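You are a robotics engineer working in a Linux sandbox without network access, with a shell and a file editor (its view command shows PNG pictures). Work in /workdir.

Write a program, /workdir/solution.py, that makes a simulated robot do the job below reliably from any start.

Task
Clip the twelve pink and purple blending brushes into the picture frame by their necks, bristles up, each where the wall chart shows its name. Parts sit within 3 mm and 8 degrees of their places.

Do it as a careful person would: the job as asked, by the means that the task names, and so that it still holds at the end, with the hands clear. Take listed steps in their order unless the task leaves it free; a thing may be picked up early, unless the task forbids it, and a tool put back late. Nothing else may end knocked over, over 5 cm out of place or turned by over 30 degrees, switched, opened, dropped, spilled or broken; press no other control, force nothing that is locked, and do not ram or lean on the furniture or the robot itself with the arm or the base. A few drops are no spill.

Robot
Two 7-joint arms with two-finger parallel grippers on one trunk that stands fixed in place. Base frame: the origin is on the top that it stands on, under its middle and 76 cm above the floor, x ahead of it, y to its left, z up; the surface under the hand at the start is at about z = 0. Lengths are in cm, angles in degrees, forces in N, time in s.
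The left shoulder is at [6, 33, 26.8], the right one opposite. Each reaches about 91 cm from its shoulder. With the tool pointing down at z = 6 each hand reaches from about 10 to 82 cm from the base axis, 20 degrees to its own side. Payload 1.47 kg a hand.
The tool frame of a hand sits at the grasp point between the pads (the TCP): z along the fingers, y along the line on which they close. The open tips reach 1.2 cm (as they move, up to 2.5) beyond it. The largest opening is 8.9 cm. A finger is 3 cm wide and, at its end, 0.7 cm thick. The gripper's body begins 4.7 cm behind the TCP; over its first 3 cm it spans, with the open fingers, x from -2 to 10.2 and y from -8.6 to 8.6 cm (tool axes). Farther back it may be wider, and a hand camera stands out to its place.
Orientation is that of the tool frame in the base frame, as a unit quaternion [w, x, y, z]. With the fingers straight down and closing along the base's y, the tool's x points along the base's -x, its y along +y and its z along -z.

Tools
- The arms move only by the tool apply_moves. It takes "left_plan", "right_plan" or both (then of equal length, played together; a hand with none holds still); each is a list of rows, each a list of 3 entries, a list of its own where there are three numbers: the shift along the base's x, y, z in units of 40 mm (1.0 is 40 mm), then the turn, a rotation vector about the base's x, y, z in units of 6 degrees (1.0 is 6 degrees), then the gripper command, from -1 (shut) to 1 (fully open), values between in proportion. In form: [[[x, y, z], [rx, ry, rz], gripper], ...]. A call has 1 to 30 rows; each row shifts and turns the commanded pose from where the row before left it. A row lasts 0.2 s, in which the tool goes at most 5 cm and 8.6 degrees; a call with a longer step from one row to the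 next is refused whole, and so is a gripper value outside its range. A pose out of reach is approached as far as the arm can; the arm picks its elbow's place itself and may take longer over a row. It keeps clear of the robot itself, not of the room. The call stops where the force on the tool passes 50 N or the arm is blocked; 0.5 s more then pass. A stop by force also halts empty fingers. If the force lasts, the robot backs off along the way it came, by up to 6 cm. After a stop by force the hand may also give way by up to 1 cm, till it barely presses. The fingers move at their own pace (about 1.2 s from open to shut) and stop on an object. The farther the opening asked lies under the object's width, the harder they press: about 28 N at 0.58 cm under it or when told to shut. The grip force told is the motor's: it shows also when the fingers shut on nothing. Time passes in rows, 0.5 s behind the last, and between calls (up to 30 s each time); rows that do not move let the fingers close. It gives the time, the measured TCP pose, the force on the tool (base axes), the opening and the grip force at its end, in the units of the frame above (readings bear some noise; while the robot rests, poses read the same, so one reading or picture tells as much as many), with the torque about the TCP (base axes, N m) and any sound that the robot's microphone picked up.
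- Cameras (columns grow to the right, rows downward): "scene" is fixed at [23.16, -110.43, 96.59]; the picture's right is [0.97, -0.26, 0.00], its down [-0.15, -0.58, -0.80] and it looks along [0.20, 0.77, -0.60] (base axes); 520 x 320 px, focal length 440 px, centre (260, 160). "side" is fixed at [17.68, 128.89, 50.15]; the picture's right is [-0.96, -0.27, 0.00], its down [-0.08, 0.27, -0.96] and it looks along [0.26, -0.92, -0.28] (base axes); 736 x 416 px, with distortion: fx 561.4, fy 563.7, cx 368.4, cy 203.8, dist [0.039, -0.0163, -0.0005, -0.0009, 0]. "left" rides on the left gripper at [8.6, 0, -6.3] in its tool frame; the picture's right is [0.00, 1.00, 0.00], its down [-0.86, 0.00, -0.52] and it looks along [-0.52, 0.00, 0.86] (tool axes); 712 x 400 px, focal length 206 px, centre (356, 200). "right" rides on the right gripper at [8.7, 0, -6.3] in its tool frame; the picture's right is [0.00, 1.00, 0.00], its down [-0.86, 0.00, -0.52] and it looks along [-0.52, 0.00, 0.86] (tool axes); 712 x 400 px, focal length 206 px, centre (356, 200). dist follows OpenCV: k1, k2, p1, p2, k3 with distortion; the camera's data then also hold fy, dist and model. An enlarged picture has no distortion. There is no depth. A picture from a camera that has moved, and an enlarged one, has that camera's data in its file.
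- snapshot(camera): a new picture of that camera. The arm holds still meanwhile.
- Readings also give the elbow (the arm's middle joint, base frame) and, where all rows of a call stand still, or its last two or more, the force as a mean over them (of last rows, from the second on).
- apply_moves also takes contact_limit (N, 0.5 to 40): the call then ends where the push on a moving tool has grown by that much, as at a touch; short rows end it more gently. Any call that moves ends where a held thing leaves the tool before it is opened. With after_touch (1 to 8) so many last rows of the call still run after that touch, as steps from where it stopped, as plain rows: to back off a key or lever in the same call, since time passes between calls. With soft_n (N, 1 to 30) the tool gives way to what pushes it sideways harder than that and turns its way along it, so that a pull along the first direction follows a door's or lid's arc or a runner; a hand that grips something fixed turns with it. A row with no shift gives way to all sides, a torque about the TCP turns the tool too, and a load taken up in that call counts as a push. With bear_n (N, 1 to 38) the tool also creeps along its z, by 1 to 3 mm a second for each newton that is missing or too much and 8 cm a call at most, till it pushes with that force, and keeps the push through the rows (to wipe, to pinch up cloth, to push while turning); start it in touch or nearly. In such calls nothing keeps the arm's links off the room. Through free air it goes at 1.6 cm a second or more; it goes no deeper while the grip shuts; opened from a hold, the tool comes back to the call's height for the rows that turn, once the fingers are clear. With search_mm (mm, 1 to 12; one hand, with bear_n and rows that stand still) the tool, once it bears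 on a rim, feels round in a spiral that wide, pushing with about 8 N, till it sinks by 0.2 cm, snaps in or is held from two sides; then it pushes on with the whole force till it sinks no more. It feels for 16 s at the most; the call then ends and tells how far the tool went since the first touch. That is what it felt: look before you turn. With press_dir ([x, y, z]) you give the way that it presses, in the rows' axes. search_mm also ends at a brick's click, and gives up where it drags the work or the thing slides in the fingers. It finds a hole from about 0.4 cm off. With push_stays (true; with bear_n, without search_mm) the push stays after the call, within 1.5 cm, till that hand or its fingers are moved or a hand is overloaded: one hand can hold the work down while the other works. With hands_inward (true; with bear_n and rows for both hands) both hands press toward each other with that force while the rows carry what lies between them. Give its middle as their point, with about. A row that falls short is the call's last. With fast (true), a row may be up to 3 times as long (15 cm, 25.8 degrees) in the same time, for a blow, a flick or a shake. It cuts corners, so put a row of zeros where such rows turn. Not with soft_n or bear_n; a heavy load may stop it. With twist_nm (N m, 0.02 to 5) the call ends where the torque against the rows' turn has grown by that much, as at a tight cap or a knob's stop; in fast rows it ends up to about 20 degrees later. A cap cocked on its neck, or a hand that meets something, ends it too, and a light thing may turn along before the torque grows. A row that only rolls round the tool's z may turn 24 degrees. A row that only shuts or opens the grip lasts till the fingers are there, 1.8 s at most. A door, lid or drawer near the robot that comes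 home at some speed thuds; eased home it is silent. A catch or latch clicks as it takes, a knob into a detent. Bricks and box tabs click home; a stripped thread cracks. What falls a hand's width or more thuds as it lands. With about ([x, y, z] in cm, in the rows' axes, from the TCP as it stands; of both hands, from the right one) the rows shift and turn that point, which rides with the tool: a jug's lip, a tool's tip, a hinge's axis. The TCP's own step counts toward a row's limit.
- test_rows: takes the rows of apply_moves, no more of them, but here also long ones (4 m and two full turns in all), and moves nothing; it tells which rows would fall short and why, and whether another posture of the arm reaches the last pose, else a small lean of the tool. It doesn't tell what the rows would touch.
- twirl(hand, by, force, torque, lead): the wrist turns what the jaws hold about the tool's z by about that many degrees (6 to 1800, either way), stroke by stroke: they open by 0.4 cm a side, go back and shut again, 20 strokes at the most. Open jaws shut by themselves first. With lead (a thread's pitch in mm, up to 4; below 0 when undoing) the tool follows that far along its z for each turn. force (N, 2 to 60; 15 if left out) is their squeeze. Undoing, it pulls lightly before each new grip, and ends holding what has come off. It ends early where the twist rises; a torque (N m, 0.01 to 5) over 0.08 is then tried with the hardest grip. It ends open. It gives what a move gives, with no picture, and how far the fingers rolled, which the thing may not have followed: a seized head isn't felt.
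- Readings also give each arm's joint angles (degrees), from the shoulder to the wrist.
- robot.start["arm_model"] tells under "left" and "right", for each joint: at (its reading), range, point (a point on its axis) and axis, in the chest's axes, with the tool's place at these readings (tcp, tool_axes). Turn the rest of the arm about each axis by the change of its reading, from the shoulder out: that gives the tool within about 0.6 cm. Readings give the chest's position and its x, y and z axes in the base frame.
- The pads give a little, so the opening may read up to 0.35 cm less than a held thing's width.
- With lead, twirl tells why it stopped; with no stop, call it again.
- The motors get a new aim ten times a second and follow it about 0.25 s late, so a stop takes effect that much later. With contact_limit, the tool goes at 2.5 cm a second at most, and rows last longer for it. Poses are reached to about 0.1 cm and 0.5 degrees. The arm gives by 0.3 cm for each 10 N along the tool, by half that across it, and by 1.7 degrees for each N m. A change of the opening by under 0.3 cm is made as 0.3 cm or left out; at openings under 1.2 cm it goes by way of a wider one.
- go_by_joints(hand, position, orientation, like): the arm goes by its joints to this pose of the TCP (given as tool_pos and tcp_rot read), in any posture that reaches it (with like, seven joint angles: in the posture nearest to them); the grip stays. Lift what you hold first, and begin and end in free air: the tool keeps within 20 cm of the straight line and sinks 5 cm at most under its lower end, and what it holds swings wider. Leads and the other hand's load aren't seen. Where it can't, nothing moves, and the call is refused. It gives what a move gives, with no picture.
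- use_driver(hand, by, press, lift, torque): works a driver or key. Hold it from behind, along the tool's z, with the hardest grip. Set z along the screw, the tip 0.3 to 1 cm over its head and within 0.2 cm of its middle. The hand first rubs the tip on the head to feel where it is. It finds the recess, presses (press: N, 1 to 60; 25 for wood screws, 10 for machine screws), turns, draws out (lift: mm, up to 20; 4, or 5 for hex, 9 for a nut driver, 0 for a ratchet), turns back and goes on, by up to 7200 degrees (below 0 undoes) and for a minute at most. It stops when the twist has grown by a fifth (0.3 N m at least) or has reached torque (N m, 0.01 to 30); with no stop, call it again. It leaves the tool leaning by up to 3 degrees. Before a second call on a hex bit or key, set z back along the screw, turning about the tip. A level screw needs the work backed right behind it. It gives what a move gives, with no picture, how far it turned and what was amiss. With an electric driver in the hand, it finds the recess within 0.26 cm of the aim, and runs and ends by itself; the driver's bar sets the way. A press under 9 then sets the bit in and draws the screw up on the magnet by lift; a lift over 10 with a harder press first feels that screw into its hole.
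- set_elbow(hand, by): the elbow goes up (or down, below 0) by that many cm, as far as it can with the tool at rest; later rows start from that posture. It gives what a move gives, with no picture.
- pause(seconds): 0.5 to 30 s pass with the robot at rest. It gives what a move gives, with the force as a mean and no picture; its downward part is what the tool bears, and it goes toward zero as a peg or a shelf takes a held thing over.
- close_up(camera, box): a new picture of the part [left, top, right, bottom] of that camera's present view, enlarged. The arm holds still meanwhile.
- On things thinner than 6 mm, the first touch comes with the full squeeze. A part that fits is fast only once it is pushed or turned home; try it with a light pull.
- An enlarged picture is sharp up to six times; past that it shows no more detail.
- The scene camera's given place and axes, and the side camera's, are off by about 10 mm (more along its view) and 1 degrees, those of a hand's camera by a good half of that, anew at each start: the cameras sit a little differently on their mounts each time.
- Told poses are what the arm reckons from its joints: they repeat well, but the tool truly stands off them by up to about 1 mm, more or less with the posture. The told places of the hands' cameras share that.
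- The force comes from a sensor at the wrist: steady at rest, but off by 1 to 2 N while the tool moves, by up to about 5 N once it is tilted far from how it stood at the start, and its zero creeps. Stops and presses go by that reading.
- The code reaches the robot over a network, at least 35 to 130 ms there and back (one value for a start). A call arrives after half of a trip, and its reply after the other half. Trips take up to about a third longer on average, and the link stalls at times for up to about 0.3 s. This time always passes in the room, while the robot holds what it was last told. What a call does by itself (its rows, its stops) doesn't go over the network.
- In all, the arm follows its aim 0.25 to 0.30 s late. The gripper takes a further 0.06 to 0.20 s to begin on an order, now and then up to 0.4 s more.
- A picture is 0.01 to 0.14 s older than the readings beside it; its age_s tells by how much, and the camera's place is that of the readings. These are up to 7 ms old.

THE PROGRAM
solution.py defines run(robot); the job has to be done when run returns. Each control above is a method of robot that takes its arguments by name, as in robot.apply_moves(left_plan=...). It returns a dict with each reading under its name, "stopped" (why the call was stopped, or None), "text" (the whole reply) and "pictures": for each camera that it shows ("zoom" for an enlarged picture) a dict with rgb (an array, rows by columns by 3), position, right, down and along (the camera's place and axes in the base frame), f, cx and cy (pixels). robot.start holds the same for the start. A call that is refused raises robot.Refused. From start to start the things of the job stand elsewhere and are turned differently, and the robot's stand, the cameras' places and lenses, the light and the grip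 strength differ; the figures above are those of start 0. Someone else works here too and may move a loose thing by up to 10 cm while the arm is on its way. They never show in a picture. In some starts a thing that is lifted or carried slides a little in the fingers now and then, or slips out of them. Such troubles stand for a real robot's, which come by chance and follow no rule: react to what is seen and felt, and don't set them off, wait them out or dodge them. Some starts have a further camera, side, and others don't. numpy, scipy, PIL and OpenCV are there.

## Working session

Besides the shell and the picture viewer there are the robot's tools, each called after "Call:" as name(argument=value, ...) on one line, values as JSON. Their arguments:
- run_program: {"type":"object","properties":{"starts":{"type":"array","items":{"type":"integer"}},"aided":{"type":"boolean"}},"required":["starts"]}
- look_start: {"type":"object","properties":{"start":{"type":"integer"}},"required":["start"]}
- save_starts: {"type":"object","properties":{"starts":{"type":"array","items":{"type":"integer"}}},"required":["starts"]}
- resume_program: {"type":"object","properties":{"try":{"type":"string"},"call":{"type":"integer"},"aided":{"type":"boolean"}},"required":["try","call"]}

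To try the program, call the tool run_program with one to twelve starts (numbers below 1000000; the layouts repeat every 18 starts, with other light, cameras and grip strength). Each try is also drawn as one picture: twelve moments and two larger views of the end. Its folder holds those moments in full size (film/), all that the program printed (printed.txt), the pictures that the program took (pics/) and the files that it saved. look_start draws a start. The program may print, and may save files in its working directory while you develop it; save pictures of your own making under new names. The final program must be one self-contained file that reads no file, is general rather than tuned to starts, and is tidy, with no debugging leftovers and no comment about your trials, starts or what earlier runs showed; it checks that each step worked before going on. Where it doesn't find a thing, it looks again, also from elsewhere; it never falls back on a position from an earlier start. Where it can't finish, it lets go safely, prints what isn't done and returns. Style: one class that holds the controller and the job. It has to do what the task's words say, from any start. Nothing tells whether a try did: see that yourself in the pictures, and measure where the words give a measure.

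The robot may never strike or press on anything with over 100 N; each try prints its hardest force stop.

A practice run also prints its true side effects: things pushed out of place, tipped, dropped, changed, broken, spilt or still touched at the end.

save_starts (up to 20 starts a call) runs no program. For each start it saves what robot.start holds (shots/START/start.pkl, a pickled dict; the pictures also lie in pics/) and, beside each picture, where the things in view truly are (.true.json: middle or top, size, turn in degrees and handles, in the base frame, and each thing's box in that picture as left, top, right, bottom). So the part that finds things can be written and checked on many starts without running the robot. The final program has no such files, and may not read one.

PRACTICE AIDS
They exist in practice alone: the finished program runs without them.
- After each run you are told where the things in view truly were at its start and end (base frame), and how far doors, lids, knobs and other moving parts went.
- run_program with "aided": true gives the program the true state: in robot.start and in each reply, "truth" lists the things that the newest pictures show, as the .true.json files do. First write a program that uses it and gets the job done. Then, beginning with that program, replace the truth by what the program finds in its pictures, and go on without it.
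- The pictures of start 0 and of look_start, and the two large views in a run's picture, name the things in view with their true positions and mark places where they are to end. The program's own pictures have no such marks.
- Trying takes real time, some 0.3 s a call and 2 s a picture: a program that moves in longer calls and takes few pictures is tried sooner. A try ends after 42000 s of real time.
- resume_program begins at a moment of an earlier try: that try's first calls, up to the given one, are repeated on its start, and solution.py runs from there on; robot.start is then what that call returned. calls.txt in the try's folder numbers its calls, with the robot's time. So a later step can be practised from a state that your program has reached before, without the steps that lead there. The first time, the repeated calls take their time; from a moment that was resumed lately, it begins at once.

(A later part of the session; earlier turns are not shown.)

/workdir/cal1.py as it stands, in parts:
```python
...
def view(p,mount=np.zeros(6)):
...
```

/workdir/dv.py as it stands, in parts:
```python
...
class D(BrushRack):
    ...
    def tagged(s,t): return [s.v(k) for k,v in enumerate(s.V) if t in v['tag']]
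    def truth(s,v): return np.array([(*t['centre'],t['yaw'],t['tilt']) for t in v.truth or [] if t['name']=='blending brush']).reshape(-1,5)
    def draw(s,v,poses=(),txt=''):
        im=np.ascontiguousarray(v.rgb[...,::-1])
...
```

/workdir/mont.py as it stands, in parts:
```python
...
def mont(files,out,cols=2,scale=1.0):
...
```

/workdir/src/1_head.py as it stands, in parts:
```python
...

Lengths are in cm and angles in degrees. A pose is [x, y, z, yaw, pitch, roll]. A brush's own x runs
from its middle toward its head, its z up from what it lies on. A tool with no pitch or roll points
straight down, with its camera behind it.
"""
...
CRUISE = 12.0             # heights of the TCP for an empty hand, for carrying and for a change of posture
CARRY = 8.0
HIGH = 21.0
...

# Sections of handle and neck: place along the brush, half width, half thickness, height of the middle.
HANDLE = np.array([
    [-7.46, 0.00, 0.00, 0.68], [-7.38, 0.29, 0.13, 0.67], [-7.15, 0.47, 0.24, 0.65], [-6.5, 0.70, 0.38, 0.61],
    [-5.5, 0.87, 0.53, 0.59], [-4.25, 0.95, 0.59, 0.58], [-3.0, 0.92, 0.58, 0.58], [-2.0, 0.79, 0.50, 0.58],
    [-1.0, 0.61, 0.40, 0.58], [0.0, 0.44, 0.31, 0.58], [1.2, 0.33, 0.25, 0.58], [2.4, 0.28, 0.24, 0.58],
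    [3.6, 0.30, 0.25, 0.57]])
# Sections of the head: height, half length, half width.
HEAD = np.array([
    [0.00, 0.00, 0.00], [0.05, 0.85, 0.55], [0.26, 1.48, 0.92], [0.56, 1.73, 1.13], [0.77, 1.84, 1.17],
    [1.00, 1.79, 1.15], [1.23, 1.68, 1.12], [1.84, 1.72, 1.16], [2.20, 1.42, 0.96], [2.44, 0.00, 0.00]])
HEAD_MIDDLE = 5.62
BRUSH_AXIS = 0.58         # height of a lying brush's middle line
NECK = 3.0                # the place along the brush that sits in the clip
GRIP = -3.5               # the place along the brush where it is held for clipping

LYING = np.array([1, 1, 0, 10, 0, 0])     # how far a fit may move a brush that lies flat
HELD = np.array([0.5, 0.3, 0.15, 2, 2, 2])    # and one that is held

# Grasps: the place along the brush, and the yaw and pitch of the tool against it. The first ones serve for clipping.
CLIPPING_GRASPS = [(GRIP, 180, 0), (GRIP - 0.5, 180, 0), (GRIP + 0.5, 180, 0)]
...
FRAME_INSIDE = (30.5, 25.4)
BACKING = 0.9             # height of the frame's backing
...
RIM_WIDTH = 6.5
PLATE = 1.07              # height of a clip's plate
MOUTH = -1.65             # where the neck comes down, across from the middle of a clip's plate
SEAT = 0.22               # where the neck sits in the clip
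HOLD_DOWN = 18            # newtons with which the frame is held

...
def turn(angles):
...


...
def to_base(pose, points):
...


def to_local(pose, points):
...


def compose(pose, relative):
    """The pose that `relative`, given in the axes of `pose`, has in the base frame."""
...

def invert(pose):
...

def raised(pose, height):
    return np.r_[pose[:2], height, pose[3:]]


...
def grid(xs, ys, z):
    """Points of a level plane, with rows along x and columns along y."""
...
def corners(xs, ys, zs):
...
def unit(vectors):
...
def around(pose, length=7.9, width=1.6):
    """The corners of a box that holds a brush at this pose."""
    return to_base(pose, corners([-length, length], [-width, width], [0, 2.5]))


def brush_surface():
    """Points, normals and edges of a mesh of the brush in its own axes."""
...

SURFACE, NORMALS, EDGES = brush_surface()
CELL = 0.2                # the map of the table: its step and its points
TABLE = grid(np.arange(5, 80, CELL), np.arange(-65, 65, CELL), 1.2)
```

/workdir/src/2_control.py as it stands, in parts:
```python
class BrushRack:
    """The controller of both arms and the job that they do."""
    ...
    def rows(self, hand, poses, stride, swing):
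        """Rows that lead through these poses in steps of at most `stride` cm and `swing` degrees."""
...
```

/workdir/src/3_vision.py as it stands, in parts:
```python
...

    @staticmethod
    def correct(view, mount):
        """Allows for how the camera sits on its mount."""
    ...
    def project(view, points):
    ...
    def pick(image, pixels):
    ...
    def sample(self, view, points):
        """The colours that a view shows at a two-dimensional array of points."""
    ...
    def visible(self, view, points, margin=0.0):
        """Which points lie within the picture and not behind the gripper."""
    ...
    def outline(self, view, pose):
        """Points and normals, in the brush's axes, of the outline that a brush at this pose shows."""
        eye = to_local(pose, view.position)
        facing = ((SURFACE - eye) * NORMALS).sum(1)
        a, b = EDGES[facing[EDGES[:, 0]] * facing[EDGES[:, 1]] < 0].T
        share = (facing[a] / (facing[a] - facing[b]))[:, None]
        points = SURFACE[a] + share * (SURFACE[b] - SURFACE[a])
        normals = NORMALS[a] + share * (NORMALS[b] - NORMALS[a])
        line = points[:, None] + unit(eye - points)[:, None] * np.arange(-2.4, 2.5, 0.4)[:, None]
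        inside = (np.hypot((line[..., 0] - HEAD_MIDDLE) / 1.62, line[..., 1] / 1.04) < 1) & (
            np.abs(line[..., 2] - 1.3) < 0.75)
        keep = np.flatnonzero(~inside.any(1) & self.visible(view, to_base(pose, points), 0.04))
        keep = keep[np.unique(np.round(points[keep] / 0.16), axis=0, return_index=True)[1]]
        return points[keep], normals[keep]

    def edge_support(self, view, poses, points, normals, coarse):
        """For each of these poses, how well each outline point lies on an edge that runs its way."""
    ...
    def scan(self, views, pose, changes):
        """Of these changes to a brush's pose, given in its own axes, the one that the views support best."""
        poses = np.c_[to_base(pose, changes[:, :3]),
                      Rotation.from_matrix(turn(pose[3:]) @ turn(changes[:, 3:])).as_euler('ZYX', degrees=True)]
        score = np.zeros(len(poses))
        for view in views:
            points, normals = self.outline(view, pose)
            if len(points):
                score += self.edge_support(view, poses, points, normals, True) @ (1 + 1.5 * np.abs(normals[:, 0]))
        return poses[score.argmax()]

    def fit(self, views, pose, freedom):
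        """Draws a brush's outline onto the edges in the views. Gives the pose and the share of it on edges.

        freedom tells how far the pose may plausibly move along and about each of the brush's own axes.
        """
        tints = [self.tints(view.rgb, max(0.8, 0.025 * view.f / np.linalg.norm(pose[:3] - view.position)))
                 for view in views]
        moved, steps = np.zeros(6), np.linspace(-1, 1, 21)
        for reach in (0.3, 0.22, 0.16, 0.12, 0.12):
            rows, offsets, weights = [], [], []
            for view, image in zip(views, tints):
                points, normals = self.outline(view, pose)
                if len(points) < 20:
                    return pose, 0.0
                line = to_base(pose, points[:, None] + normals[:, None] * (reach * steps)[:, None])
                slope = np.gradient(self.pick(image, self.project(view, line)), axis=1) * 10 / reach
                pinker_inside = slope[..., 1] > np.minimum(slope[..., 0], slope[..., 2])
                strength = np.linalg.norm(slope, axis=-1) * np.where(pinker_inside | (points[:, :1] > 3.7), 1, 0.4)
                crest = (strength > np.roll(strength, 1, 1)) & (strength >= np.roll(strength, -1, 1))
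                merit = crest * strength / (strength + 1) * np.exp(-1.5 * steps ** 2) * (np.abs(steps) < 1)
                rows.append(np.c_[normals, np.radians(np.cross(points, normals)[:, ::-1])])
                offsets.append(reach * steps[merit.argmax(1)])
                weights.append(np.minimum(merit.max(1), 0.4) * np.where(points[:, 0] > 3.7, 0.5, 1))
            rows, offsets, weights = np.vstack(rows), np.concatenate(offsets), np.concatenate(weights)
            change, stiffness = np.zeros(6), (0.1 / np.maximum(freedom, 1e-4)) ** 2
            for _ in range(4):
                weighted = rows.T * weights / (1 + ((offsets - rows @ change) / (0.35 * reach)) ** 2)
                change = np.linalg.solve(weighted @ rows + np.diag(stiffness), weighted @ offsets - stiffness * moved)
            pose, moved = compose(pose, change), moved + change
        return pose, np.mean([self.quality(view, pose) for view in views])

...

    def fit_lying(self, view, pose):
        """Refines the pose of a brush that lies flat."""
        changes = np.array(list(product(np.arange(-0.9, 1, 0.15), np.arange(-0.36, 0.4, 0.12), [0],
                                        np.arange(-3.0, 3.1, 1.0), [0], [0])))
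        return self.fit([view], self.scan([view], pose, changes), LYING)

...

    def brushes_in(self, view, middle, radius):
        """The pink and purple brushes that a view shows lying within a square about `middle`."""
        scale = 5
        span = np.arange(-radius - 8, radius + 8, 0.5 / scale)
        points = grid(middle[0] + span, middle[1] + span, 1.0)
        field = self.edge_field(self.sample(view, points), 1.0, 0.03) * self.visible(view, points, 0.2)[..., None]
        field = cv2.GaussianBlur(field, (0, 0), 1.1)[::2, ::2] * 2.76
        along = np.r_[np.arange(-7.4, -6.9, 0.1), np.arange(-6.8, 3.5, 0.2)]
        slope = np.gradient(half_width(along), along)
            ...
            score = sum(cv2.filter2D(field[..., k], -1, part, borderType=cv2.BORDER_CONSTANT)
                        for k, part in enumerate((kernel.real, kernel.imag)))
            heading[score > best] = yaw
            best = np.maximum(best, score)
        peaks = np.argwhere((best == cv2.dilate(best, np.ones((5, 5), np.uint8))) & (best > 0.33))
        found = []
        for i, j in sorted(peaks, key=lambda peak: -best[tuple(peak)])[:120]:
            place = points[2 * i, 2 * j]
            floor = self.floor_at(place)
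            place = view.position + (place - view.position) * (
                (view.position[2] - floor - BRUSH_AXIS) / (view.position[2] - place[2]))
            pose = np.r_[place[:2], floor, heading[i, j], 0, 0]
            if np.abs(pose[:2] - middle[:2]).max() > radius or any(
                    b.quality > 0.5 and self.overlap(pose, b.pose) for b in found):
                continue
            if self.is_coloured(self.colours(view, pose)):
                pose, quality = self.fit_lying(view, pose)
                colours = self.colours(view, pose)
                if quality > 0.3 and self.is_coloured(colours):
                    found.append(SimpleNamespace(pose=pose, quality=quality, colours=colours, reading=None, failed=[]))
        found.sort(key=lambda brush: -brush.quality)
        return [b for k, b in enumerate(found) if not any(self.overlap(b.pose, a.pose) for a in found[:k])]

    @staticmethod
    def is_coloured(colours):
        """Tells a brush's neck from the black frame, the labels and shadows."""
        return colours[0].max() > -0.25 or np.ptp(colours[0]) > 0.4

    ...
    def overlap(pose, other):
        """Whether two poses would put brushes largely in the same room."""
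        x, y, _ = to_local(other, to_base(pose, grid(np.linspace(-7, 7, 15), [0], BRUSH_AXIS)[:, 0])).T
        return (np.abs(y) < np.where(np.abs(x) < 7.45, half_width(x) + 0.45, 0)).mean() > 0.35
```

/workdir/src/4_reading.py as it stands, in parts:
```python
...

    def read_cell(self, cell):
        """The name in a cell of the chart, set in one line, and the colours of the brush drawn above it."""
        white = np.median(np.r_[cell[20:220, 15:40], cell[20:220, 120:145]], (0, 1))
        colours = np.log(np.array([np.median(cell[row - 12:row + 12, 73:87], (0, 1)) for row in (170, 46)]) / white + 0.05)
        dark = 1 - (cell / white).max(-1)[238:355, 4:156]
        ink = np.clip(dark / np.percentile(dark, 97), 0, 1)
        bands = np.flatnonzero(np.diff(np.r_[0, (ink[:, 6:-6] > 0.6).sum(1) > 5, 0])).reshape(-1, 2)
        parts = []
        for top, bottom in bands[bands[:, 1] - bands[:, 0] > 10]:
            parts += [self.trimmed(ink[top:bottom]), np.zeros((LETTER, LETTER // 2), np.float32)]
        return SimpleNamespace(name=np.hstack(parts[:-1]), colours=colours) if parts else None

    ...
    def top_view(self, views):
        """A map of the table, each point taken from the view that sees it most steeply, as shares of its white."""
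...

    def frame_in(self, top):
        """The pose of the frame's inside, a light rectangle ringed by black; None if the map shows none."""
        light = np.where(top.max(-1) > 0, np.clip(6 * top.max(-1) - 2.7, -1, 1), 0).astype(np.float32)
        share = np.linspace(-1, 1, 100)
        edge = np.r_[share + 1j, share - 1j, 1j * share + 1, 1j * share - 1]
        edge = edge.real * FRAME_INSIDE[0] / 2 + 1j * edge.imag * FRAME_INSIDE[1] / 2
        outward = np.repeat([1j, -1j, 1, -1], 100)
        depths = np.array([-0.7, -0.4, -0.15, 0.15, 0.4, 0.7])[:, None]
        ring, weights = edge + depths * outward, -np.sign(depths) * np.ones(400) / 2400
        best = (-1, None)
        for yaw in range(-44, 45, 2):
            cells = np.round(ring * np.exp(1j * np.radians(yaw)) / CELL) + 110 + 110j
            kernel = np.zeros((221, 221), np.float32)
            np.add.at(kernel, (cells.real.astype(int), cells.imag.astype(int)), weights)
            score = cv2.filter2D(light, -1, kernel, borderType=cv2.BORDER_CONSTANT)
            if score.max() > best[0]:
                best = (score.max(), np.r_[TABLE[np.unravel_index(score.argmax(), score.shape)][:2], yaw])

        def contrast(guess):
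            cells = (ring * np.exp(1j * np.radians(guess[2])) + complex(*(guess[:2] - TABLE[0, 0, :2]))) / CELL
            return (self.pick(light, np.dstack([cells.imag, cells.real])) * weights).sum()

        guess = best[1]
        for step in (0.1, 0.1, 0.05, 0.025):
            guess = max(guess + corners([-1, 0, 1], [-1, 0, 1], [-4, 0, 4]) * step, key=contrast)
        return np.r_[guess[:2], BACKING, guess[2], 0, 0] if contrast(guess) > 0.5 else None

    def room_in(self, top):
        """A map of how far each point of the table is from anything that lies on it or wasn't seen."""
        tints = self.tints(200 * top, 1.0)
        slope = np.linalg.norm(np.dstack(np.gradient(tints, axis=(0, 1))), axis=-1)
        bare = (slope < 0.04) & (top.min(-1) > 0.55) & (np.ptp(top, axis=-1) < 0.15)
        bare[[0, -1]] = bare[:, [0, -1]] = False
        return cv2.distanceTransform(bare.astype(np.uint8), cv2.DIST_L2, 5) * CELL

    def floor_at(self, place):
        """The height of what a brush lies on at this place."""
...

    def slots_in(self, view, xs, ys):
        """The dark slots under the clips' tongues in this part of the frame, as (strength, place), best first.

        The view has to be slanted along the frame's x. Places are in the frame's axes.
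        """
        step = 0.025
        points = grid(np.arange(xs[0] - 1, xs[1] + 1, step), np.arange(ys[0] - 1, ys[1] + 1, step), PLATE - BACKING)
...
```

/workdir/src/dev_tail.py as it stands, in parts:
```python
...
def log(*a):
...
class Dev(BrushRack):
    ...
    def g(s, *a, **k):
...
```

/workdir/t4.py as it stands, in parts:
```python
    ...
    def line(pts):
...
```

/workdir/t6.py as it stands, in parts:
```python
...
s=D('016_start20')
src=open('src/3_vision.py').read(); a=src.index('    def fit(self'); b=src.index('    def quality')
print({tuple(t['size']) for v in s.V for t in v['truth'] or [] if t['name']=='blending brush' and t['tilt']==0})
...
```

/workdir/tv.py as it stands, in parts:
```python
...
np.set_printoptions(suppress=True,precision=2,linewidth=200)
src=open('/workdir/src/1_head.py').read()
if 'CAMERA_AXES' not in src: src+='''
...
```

```bash
cd /workdir; cp -r src src_v1; python - <<'E'
import re
def sub(f,a,b,n=1):
    t=open(f).read(); assert t.count(a)>=1,(f,a); 
    if n==1: assert t.count(a)==1,(f,a,t.count(a))
    open(f,'w').write(t.replace(a,b))
def between(f,a,b,new):
    t=open(f).read(); i=t.index(a); j=t.index(b,i) if b else len(t); open(f,'w').write(t[:i]+new+t[j:])
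H='src/1_head.py'
sub(H,'''A brush's own x runs
from its middle toward its head, its z up from what it lies on. A tool with no pitch or roll points
straight down, with its camera behind it.''','''A brush's own x runs
along its middle line toward its head, its z the way of its bristles. A clip's own y runs from its
mouth to its back. A tool with no pitch or roll points straight down, with its camera behind it.''')
sub(H,'CARRY = 8.0','CARRY = 8.8')
between(H,'# Sections of handle and neck','# Grasps:','''# Sections of handle and neck: place along the brush, half width, half thickness, height of the middle.
HANDLE = np.array([
    [-7.46, 0.00, 0.00, 0.10], [-7.38, 0.29, 0.13, 0.09], [-7.15, 0.47, 0.24, 0.07], [-6.5, 0.70, 0.38, 0.03],
    [-5.5, 0.87, 0.53, 0.01], [-4.25, 0.95, 0.59, 0.00], [-3.0, 0.92, 0.58, 0.00], [-2.0, 0.79, 0.50, 0.00],
    [-1.0, 0.61, 0.40, 0.00], [0.0, 0.44, 0.31, 0.00], [1.2, 0.33, 0.25, 0.00], [2.4, 0.28, 0.24, 0.00],
    [3.6, 0.30, 0.25, 0.00]])
# Sections of the head: height, half length, half width.
HEAD = np.array([
    [-0.58, 0.00, 0.00], [-0.53, 0.85, 0.55], [-0.32, 1.48, 0.92], [-0.02, 1.73, 1.13], [0.19, 1.84, 1.17],
    [0.42, 1.79, 1.15], [0.65, 1.68, 1.12], [1.26, 1.72, 1.18], [1.62, 1.42, 0.98], [1.86, 0.00, 0.00]])
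HEAD_MIDDLE = 5.62
BRUSH_AXIS = 0.58         # height of a lying brush's middle line
NECK = 3.05               # the place along the brush that sits in the clip
GRIP = -3.5               # the place along the brush where it is held for clipping

LEVEL = np.array([1, 1, 0, 10, 0, 0])     # how far a fit may move a brush whose height and tilt are known
FREE = np.array([1, 1, 1, 10, 10, 20])    # and one that may lie in any way

''')
between(H,'PLATE = 1.07','HOLD_DOWN','''# The line of a clip's tongue from its lip to its back: place across the clip, height above the backing.
TONGUE = np.array([[-0.88, 0.79], [-0.7, 0.69], [-0.45, 0.74], [-0.1, 0.86], [0.45, 0.9], [0.62, 0.87]])
MOUTH = -1.65             # where the neck comes down, across from the middle of a clip's plate
SEAT = 0.17               # where the neck sits in the clip
ON_TONGUE = 0.57          # how much higher the neck lies on top of the tongue than under it
''')
sub(H,'''def raised(pose, height):''','''def about(pivot, angles):
    """The change of a pose that turns it about one of its own points."""
    return np.r_[pivot - turn(angles) @ pivot, angles]


def unrolled(pose):
    return np.r_[pose[:5], 0]


def raised(pose, height):''')
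sub(H,'[-width, width], [0, 2.5]))','[-width, width], [-0.6, 1.9]))')
sub(H,'''SURFACE, NORMALS, EDGES = brush_surface()
''','''def clip_edges():
    """Points on the edges of a clip's tongue and plate in its own axes, and the directions of these edges."""
    arc, across = np.radians(np.linspace(15, 165, 9)), np.linspace(*TONGUE[[0, -1], 0], 16)
    lines = [np.c_[0.32 * np.cos(arc), TONGUE[0] + np.sin(arc)[:, None] * [-0.2, 0.19]],
             np.linspace([-0.27, 0.87, 0.63], [0.27, 0.87, 0.63], 6)]
    for side in (1, -1):
        lines += [np.c_[np.full(16, 0.32 * side), across, np.interp(across, *TONGUE.T)],
                  np.linspace([1.2 * side, -0.65, 0.18], [1.2 * side, 0.65, 0.18], 12)]
        lines += [np.linspace([0.5 * side, y, 0.18], [1.08 * side, y, 0.18], 5) for y in (-0.77, 0.77)]
    return np.vstack(lines), unit(np.vstack([np.gradient(line, axis=0) for line in lines]))


def frame_edge(depths):
    """Points at these distances outside the frame's inner edge, in its axes: one row for each distance."""
    share = np.linspace(-1, 1, 100)
    edge = np.r_[share + 1j, share - 1j, 1j * share + 1, 1j * share - 1]
    edge = edge.real * FRAME_INSIDE[0] / 2 + 1j * edge.imag * FRAME_INSIDE[1] / 2
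    ring = edge + np.array(depths)[:, None] * np.repeat([1j, -1j, 1, -1], 100)
    return np.dstack([ring.real, ring.imag, np.zeros(ring.shape)])


SURFACE, NORMALS, EDGES = brush_surface()
CLIP_POINTS, CLIP_DIRECTIONS = clip_edges()
''')
V='src/3_vision.py'
sub(V,'np.abs(line[..., 2] - 1.3) < 0.75','np.abs(line[..., 2] - 0.72) < 0.75')
sub(V,'''        """Of these changes to a brush's pose, given in its own axes, the one that the views support best."""
        poses = np.c_[to_base(pose, changes[:, :3]),
                      Rotation.from_matrix(turn(pose[3:]) @ turn(changes[:, 3:])).as_euler('ZYX', degrees=True)]
''','''        """Of these shifts (along, across, up) and turns of a brush's pose, the one that the views support best."""
        poses = np.c_[to_base(unrolled(pose), changes[:, :3]), pose[3:] + changes[:, 3:]]
''')
sub(V,'''freedom tells how far the pose may plausibly move along and about each of the brush's own axes.''','''freedom tells how far the pose may plausibly move: along, across, up, and in yaw, pitch and roll.''')
sub(V,'''                rows.append(np.c_[normals, np.radians(np.cross(points, normals)[:, ::-1])])
''','''                points, normals = np.array([points, normals]) @ turn([0, 0, pose[5]]).T
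                rows.append(np.c_[normals, np.radians(np.cross(points, normals)[:, ::-1])])
''')
sub(V,'np.where(points[:, 0] > 3.7, 0.5, 1))','np.where(points[:, 0] > 3.7, 0.35, 1))')
sub(V,'''            pose, moved = compose(pose, change), moved + change''','''            pose, moved = np.r_[to_base(unrolled(pose), change[:3]), pose[3:] + change[3:]], moved + change''')
between(V,'    def fit_lying','    def brushes_in','''    def fit_level(self, view, pose):
        """Refines the place and yaw of a brush."""
        changes = np.array(list(product(np.arange(-0.9, 1, 0.15), np.arange(-0.36, 0.4, 0.12), [0],
                                        np.arange(-3.0, 3.1, 1.0), [0], [0])))
        return self.fit([view], self.scan([view], pose, changes), LEVEL)

    def colour(self, view, pose):
        """The colour of a brush's neck, as logarithms against what lies around it."""
        pose = unrolled(pose)
        neck = self.sample(view, to_base(pose, grid(np.linspace(-0.5, 2, 12), [-0.12, 0, 0.12], 0.0)))
        near = self.sample(view, to_base(pose, grid(np.arange(-12, 12.5), np.arange(-8, 8.5), 0.0))).reshape(-1, 3)
        low, high = np.percentile(near.sum(1), [55, 90])
        white = np.median(near[(near.sum(1) >= low) & (near.sum(1) <= high)], 0)
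        return np.log(np.median(neck, (0, 1)) / white + 0.05)

''')
between(V,'            floor = self.floor_at(place)','        found.sort','''            height = self.floor_at(place) + BRUSH_AXIS
            place = view.position + (place - view.position) * (view.position[2] - height) / (view.position - place)[2]
            pose = np.r_[place, heading[i, j], 0, 0]
            if np.abs(pose[:2] - middle[:2]).max() > radius or any(
                    b.quality > 0.5 and self.overlap(pose, b.pose) for b in found):
                continue
            if self.is_coloured(self.colour(view, pose)):
                pose, quality = self.fit_level(view, pose)
                colour = self.colour(view, pose)
                if quality > 0.3 and self.is_coloured(colour):
                    found.append(SimpleNamespace(pose=pose, quality=quality, colour=colour, reading=None, failed=[]))
''')
between(V,'    def is_coloured','    @staticmethod\n    def overlap','''    def is_coloured(colour):
        """Tells a brush's neck from the black frame, the labels and shadows."""
        return colour.max() > -0.25 or np.ptp(colour) > 0.4

''')
sub(V,"x, y, _ = to_local(other, to_base(pose, grid(np.linspace(-7, 7, 15), [0], BRUSH_AXIS)[:, 0])).T","x, y, _ = to_local(unrolled(other), to_base(pose, corners(np.linspace(-7, 7, 15), [0], [0]))).T")
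R='src/4_reading.py'
between(R,'    def read_cell','        dark = 1','''    def name_in(self, cell):
        """The name in a cell of the chart, set in one line."""
        white = np.median(np.r_[cell[20:220, 15:40], cell[20:220, 120:145]], (0, 1))
''')
sub(R,"return SimpleNamespace(name=np.hstack(parts[:-1]), colours=colours) if parts else None","return np.hstack(parts[:-1]) if parts else None")
between(R,'    def frame_in','    def room_in','''    def frame_in(self, view):
        """The rough pose of the frame's inside, a light rectangle ringed by black, in a view from high up."""
        top = self.top_view([view]).max(-1)
        light = np.where(top > 0, np.clip(6 * top - 2.7, -1, 1), 0).astype(np.float32)
        depths = np.array([-0.7, -0.4, -0.15, 0.15, 0.4, 0.7])
        best = (-np.inf, None)
        for yaw in range(-44, 45, 2):
            cells = np.round(frame_edge(depths) @ turn([yaw, 0, 0]).T / CELL).astype(int) + 110
            kernel = np.zeros((221, 221), np.float32)
            np.add.at(kernel, (cells[..., 0], cells[..., 1]), -np.sign(depths)[:, None])
            score = cv2.filter2D(light, -1, kernel, borderType=cv2.BORDER_CONSTANT)
            if score.max() > best[0]:
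                best = (score.max(), np.r_[TABLE[np.unravel_index(score.argmax(), score.shape)][:2], BACKING, yaw, 0, 0])
        return best[1]

    def fit_frame(self, view, frame):
        """Draws the frame's inner edge to where a view turns from light to black. None if it doesn't lie there."""
        depths = np.array([0.05, 0.15, 0.35, 0.7, 1.2])
        ring = frame_edge(np.r_[-depths, depths]) + [0, 0, 0.1]
        ring = ring[:, self.visible(view, to_base(frame, ring), 0.4).all(0)]
        if ring.shape[1] < 60:
            return None
        image = np.log(cv2.GaussianBlur(view.rgb.max(-1).astype(np.float32), (0, 0), 0.6) + 12)

        def contrast(pose):
            inside, outside = np.split(self.pick(image, self.project(view, to_base(pose, ring))), 2)
            return np.clip(inside - outside, -0.3, 0.8).mean(1)

        steps = np.array(list(product([0, -1, 1], [0, -1, 1], [0], [0, -4, 4], [0], [0])))
        for step in np.repeat([0.3, 0.1, 0.03], 4):
            frame = max(frame + step * steps, key=lambda pose: contrast(pose).sum())
        return frame if contrast(frame)[2] > 0.5 else None

''')
between(R,'    def slots_in',None,'''    def clip_near(self, view, pose, radius):
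        """The pose of the clip that a view shows near this one, and the share of its edges that show."""
        normals = unit(np.cross(CLIP_DIRECTIONS, CLIP_POINTS - to_local(pose, view.position)))
        for reach, step, yaws in ((radius, 0.06, [0]), (0.08, 0.02, np.arange(-4, 4.1, 0.5))):
            span = np.arange(-reach, reach + step / 2, step)
            poses = pose + np.array(list(product(span, span, [0], yaws, [0], [0])))
            scores = self.edge_support(view, poses, CLIP_POINTS, normals, len(yaws) == 1).mean(1)
            pose = poses[scores.argmax()]
        return pose, scores.max()

    def clips_in(self, view, x):
        """The poses, in the frame's axes, of the clips that a view shows in a row about x, from left to right."""
        found = [self.clip_near(view, compose(self.frame, np.array([x, y, 0, 0, 0, 0])), 1.2) for y in range(-11, 12)]
        clips = []
        for pose, score in sorted(found, key=lambda clip: -clip[1]):
            clip = compose(invert(self.frame), pose)
            if score > 0.4 and all(abs(clip[1] - other[1]) > 2.5 for other in clips):
                clips.append(clip)
        return sorted(clips, key=lambda clip: -clip[1])
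''')
E
cat > t7.py <<'E'
from dv import *
s=D0=BrushRack(SimpleNamespace(start={})); s=D('016_start20')
v=s.v(14); t=time.time(); f0=s.frame_in(v); f=s.fit_frame(v,f0); print(f0,f,time.time()-t); s.frame=f
C=[]
for k,x in ((15,1),(16,1),(17,-1)):
    t=time.time(); c=s.clips_in(s.v(k),NECK+x*FRAME_INSIDE[0]/4); print(k,time.time()-t); print(np.array([compose(f,a) for a in c])[:,[0,1,3]].T)
    if k!=16: C+=c
for v in s.tagged('check_hold<clip_in')+s.tagged('clip_in<clip_in'):
    if v.k>100 and v.k<170 or v.f>500: continue
    t=time.time(); g=s.fit_frame(v,s.frame)
    tt=s.truth(v); n=to_base(v.tool,[-6.6,0,0]) ; n[1]+=0.7
    i=np.argmin([np.linalg.norm(compose(s.frame,c)[:2]-n[:2]) for c in C])
    p,sc=s.clip_near(v,compose(s.frame,C[i]),1.2)
    print(v.k,v.tag[:10],'z',v.tool[2].round(1),'frame',None if g is None else g[[0,1,3]],i,p[[0,1,3]],round(sc,2),'neck',to_local(p,to_base(v.tool,[-6.6,0,0]))[:2],round(time.time()-t,2))
E
python t7.py
```

```text
[45.   4.   0.9  0.   0.   0. ] [45.13  3.77  0.9   0.12  0.    0.  ] 0.8861713409423828
15 0.9983930587768555
[[55.78 55.77 55.84 55.83 55.86 55.69]
 [14.19  9.71  5.27  0.61 -2.85 -6.53]
 [ 3.12  2.12  0.12 -1.38 -0.88  0.12]]
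16 1.0739679336547852
[[55.76 55.75 55.82 55.81 55.84 55.67]
 [14.17  9.71  5.25  0.61 -2.85 -6.55]
 [ 2.62  1.12  0.62 -1.88 -1.38  0.62]]
17 1.0751540660858154
[[40.44 40.56 40.51 40.64 40.69 40.39]
 [13.16  9.2   5.26  1.34 -2.34 -6.04]
 [ 0.12 -0.38  0.12 -0.88  2.12 -0.38]]
41 clip_in<cl z 8.0 frame None 0 [55.72 14.51  3.12] 0.4 neck [ 0.49 -0.14] 0.12
52 clip_in<cl z 8.2 frame [44.74  4.23  0.44] 1 [55.55 10.35  3.62] 0.33 neck [ 0.6  -0.07] 0.15
69 clip_in<cl z 8.1 frame None 2 [55.66  6.11 -0.38] 0.41 neck [ 0.58 -0.22] 0.16
79 clip_in<cl z 8.0 frame [44.93  4.34  1.72] 6 [40.2  13.74  0.12] 0.48 neck [ 0.32 -0.3 ] 0.17
175 clip_in<cl z 8.2 frame None 4 [56.18 -1.87  1.12] 0.44 neck [ 0.97 -0.86] 0.12
235 clip_in<cl z 8.0 frame [45.57  4.17  1.44] 7 [40.88  9.8  -0.88] 0.59 neck [-0.3  -0.55] 0.17
246 clip_in<cl z 8.1 frame [45.6   4.13  1.16] 8 [40.91  5.88  1.12] 0.46 neck [-0.15 -0.36] 0.15
273 clip_in<cl z 8.1 frame [45.76  3.57  1.04] 10 [41.41 -1.78  3.12] 0.59 neck [-0.71 -0.4 ] 0.15
289 clip_in<cl z 8.1 frame [45.76  3.17  0.92] 11 [41.21 -5.46 -0.88] 0.59 neck [-0.45 -0.46] 0.15
```

```bash
cd /workdir; cat > t7.py <<'E'
from dv import *
s=D('016_start20')
v=s.v(14); f=s.fit_frame(v,s.frame_in(v)); s.frame=f
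C=s.clips_in(s.v(15),NECK+FRAME_INSIDE[0]/4)+s.clips_in(s.v(17),NECK-FRAME_INSIDE[0]/4)
def dr(v,g):
    im=s.draw(v)
    for a in s.project(v,to_base(g,frame_edge([0])[0][::2]+[0,0,.1])): 
        if np.abs(a).max()<2000: cv2.circle(im,tuple((a*16).astype(int)),10,(0,255,0),-1,shift=4)
    return im
ims=[dr(v,f)]
for v in s.tagged('check_hold<check')+s.tagged('clip_in<clip_in'):
    if v.k>100 and v.k<170 or v.f>500 or abs(v.tool[1]-4)>13: continue
    g=s.fit_frame(v,s.frame)
    n=to_base(v.tool,[-6.6,0,0]) ; n[1]+=0.7
    i=np.argmin([np.linalg.norm(compose(s.frame,c)[:2]-n[:2]) for c in C])
    p,sc=s.clip_near(v,compose(s.frame,C[i]),1.2)
    print(v.k,v.tag[:10],'z',v.tool[2].round(1),'frame',None if g is None else g[[0,1,3]],i,p[[0,1,3]],round(sc,2),'rel',None if g is None else (compose(invert(g),p)-C[i])[[0,1,3]])
    if v.k in (41,37,175): ims.append(dr(v,s.frame if g is None else g))
mont(ims,'tmp/m.png',2,1)
E
python t7.py
```

```text
37 check_hold z 6.5 frame [44.03  4.14 -0.28] 0 [55.86 14.27  1.62] 0.43 rel [ 1.11 -0.21 -1.1 ]
39 check_hold z 3.6 frame None 0 [55.86 14.23  3.12] 0.61 rel None
40 check_hold z 3.6 frame None 0 [55.72 14.49  3.62] 0.39 rel None
44 check_hold z 6.5 frame None 1 [55.79 10.07  1.12] 0.29 rel None
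48 check_hold z 6.5 frame None 1 [55.79 10.01  2.12] 0.48 rel None
50 check_hold z 3.6 frame None 1 [55.79 10.03  2.12] 0.62 rel None
51 check_hold z 3.8 frame None 1 [55.51 10.45 -1.88] 0.29 rel None
59 check_hold z 6.7 frame None 2 [55.76  5.95  1.12] 0.5 rel None
61 check_hold z 4.0 frame None 2 [55.76  5.95  1.12] 0.64 rel None
65 check_hold z 6.5 frame None 2 [55.76  5.93  1.12] 0.56 rel None
67 check_hold z 3.6 frame None 2 [55.74  5.93  1.12] 0.66 rel None
68 check_hold z 3.6 frame None 2 [55.62  6.17 -1.88] 0.36 rel None
75 check_hold z 6.6 frame [44.97  4.23  1.  ] 6 [40.14 13.64  1.62] 0.49 rel [0.01 0.09 0.62]
77 check_hold z 3.7 frame None 6 [40.14 13.64  1.12] 0.59 rel None
78 check_hold z 3.6 frame None 6 [40.18 13.78 -0.88] 0.46 rel None
85 check_hold z 6.6 frame [44.89  4.04  1.68] 3 [56.01  1.67  0.62] 0.67 rel [0.35 0.49 0.44]
87 check_hold z 4.2 frame None 3 [56.03  1.61  0.62] 0.77 rel None
93 check_hold z 6.6 frame [45.2   4.04  1.68] 3 [56.05  1.67  0.62] 0.66 rel [0.08 0.5  0.44]
95 check_hold z 4.6 frame None 3 [56.03  1.63  0.62] 0.76 rel None
100 check_hold z 6.6 frame [44.93  4.    1.72] 3 [56.01  1.61  0.12] 0.69 rel [ 0.31  0.46 -0.1 ]
171 check_hold z 6.7 frame [43.89  3.84  1.04] 4 [56.18 -1.85  0.62] 0.68 rel [1.47 0.73 0.58]
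173 check_hold z 3.6 frame None 4 [56.2  -1.91  0.62] 0.74 rel None
174 check_hold z 3.6 frame None 4 [56.18 -1.89  2.12] 0.3 rel None
178 check_hold z 6.8 frame None 5 [56.11 -5.53  0.62] 0.72 rel None
180 check_hold z 4.4 frame None 5 [56.11 -5.51  0.62] 0.72 rel None
184 check_hold z 6.9 frame None 5 [56.11 -5.55  1.12] 0.69 rel None
186 check_hold z 4.4 frame None 5 [56.13 -5.55  1.12] 0.74 rel None
190 check_hold z 6.8 frame None 5 [56.13 -5.53  1.12] 0.69 rel None
192 check_hold z 4.5 frame None 5 [56.13 -5.53  1.12] 0.72 rel None
196 check_hold z 6.9 frame None 5 [56.13 -5.53  0.62] 0.71 rel None
198 check_hold z 4.4 frame None 5 [56.11 -5.53  1.12] 0.74 rel None
202 check_hold z 6.9 frame None 5 [56.09 -5.57  1.12] 0.69 rel None
204 check_hold z 4.3 frame None 5 [56.13 -5.55  0.62] 0.73 rel None
228 check_hold z 7.0 frame None 11 [39.73 -5.18 -1.88] 0.03 rel None
231 check_hold z 6.5 frame [45.63  4.1   1.56] 7 [40.9   9.74 -0.38] 0.67 rel [-0.02  0.33 -1.44]
233 check_hold z 3.6 frame None 7 [40.9   9.72  0.12] 0.75 rel None
234 check_hold z 3.6 frame None 7 [40.88  9.8  -1.38] 0.51 rel None
238 check_hold z 6.5 frame None 8 [40.93  5.84  1.12] 0.6 rel None
242 check_hold z 6.5 frame None 8 [40.91  5.84  1.62] 0.41 rel None
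244 check_hold z 3.5 frame None 8 [40.95  5.82  1.62] 0.71 rel None
245 check_hold z 3.5 frame None 8 [40.93  5.94 -1.38] 0.37 rel None
269 check_hold z 6.5 frame [45.72  3.53  0.6 ] 10 [41.43 -1.86  3.12] 0.53 rel [0.11 0.76 0.52]
271 check_hold z 3.7 frame None 10 [41.43 -1.84  3.12] 0.76 rel None
272 check_hold z 3.6 frame None 10 [41.43 -1.8   2.62] 0.48 rel None
279 check_hold z 6.8 frame None 11 [41.19 -5.46  0.12] 0.67 rel None
281 check_hold z 4.0 frame None 11 [41.19 -5.44  0.62] 0.7 rel None
285 check_hold z 6.9 frame None 11 [41.19 -5.44 -0.38] 0.47 rel None
287 check_hold z 3.9 frame None 11 [41.23 -5.46  0.62] 0.74 rel None
288 check_hold z 3.6 frame None 11 [41.21 -5.46 -0.38] 0.49 rel None
41 clip_in<cl z 8.0 frame None 0 [55.72 14.51  3.12] 0.4 rel None
52 clip_in<cl z 8.2 frame [44.74  4.23  0.44] 1 [55.55 10.35  3.62] 0.33 rel [0.2  0.12 1.18]
69 clip_in<cl z 8.1 frame None 2 [55.66  6.11 -0.38] 0.41 rel None
79 clip_in<cl z 8.0 frame [44.93  4.34  1.72] 6 [40.2  13.74  0.12] 0.48 rel [ 0.22  0.14 -1.6 ]
175 clip_in<cl z 8.2 frame None 4 [56.18 -1.87  1.12] 0.44 rel None
235 clip_in<cl z 8.0 frame [45.57  4.17  1.44] 7 [40.88  9.8  -0.88] 0.59 rel [ 0.01  0.31 -1.82]
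246 clip_in<cl z 8.1 frame [45.6   4.13  1.16] 8 [40.91  5.88  1.12] 0.46 rel [-0.04  0.34 -0.04]
273 clip_in<cl z 8.1 frame [45.76  3.57  1.04] 10 [41.41 -1.78  3.12] 0.59 rel [0.01 0.83 0.08]
289 clip_in<cl z 8.1 frame [45.76  3.17  0.92] 11 [41.21 -5.46 -0.88] 0.59 rel [ 0.07  1.24 -1.3 ]
```

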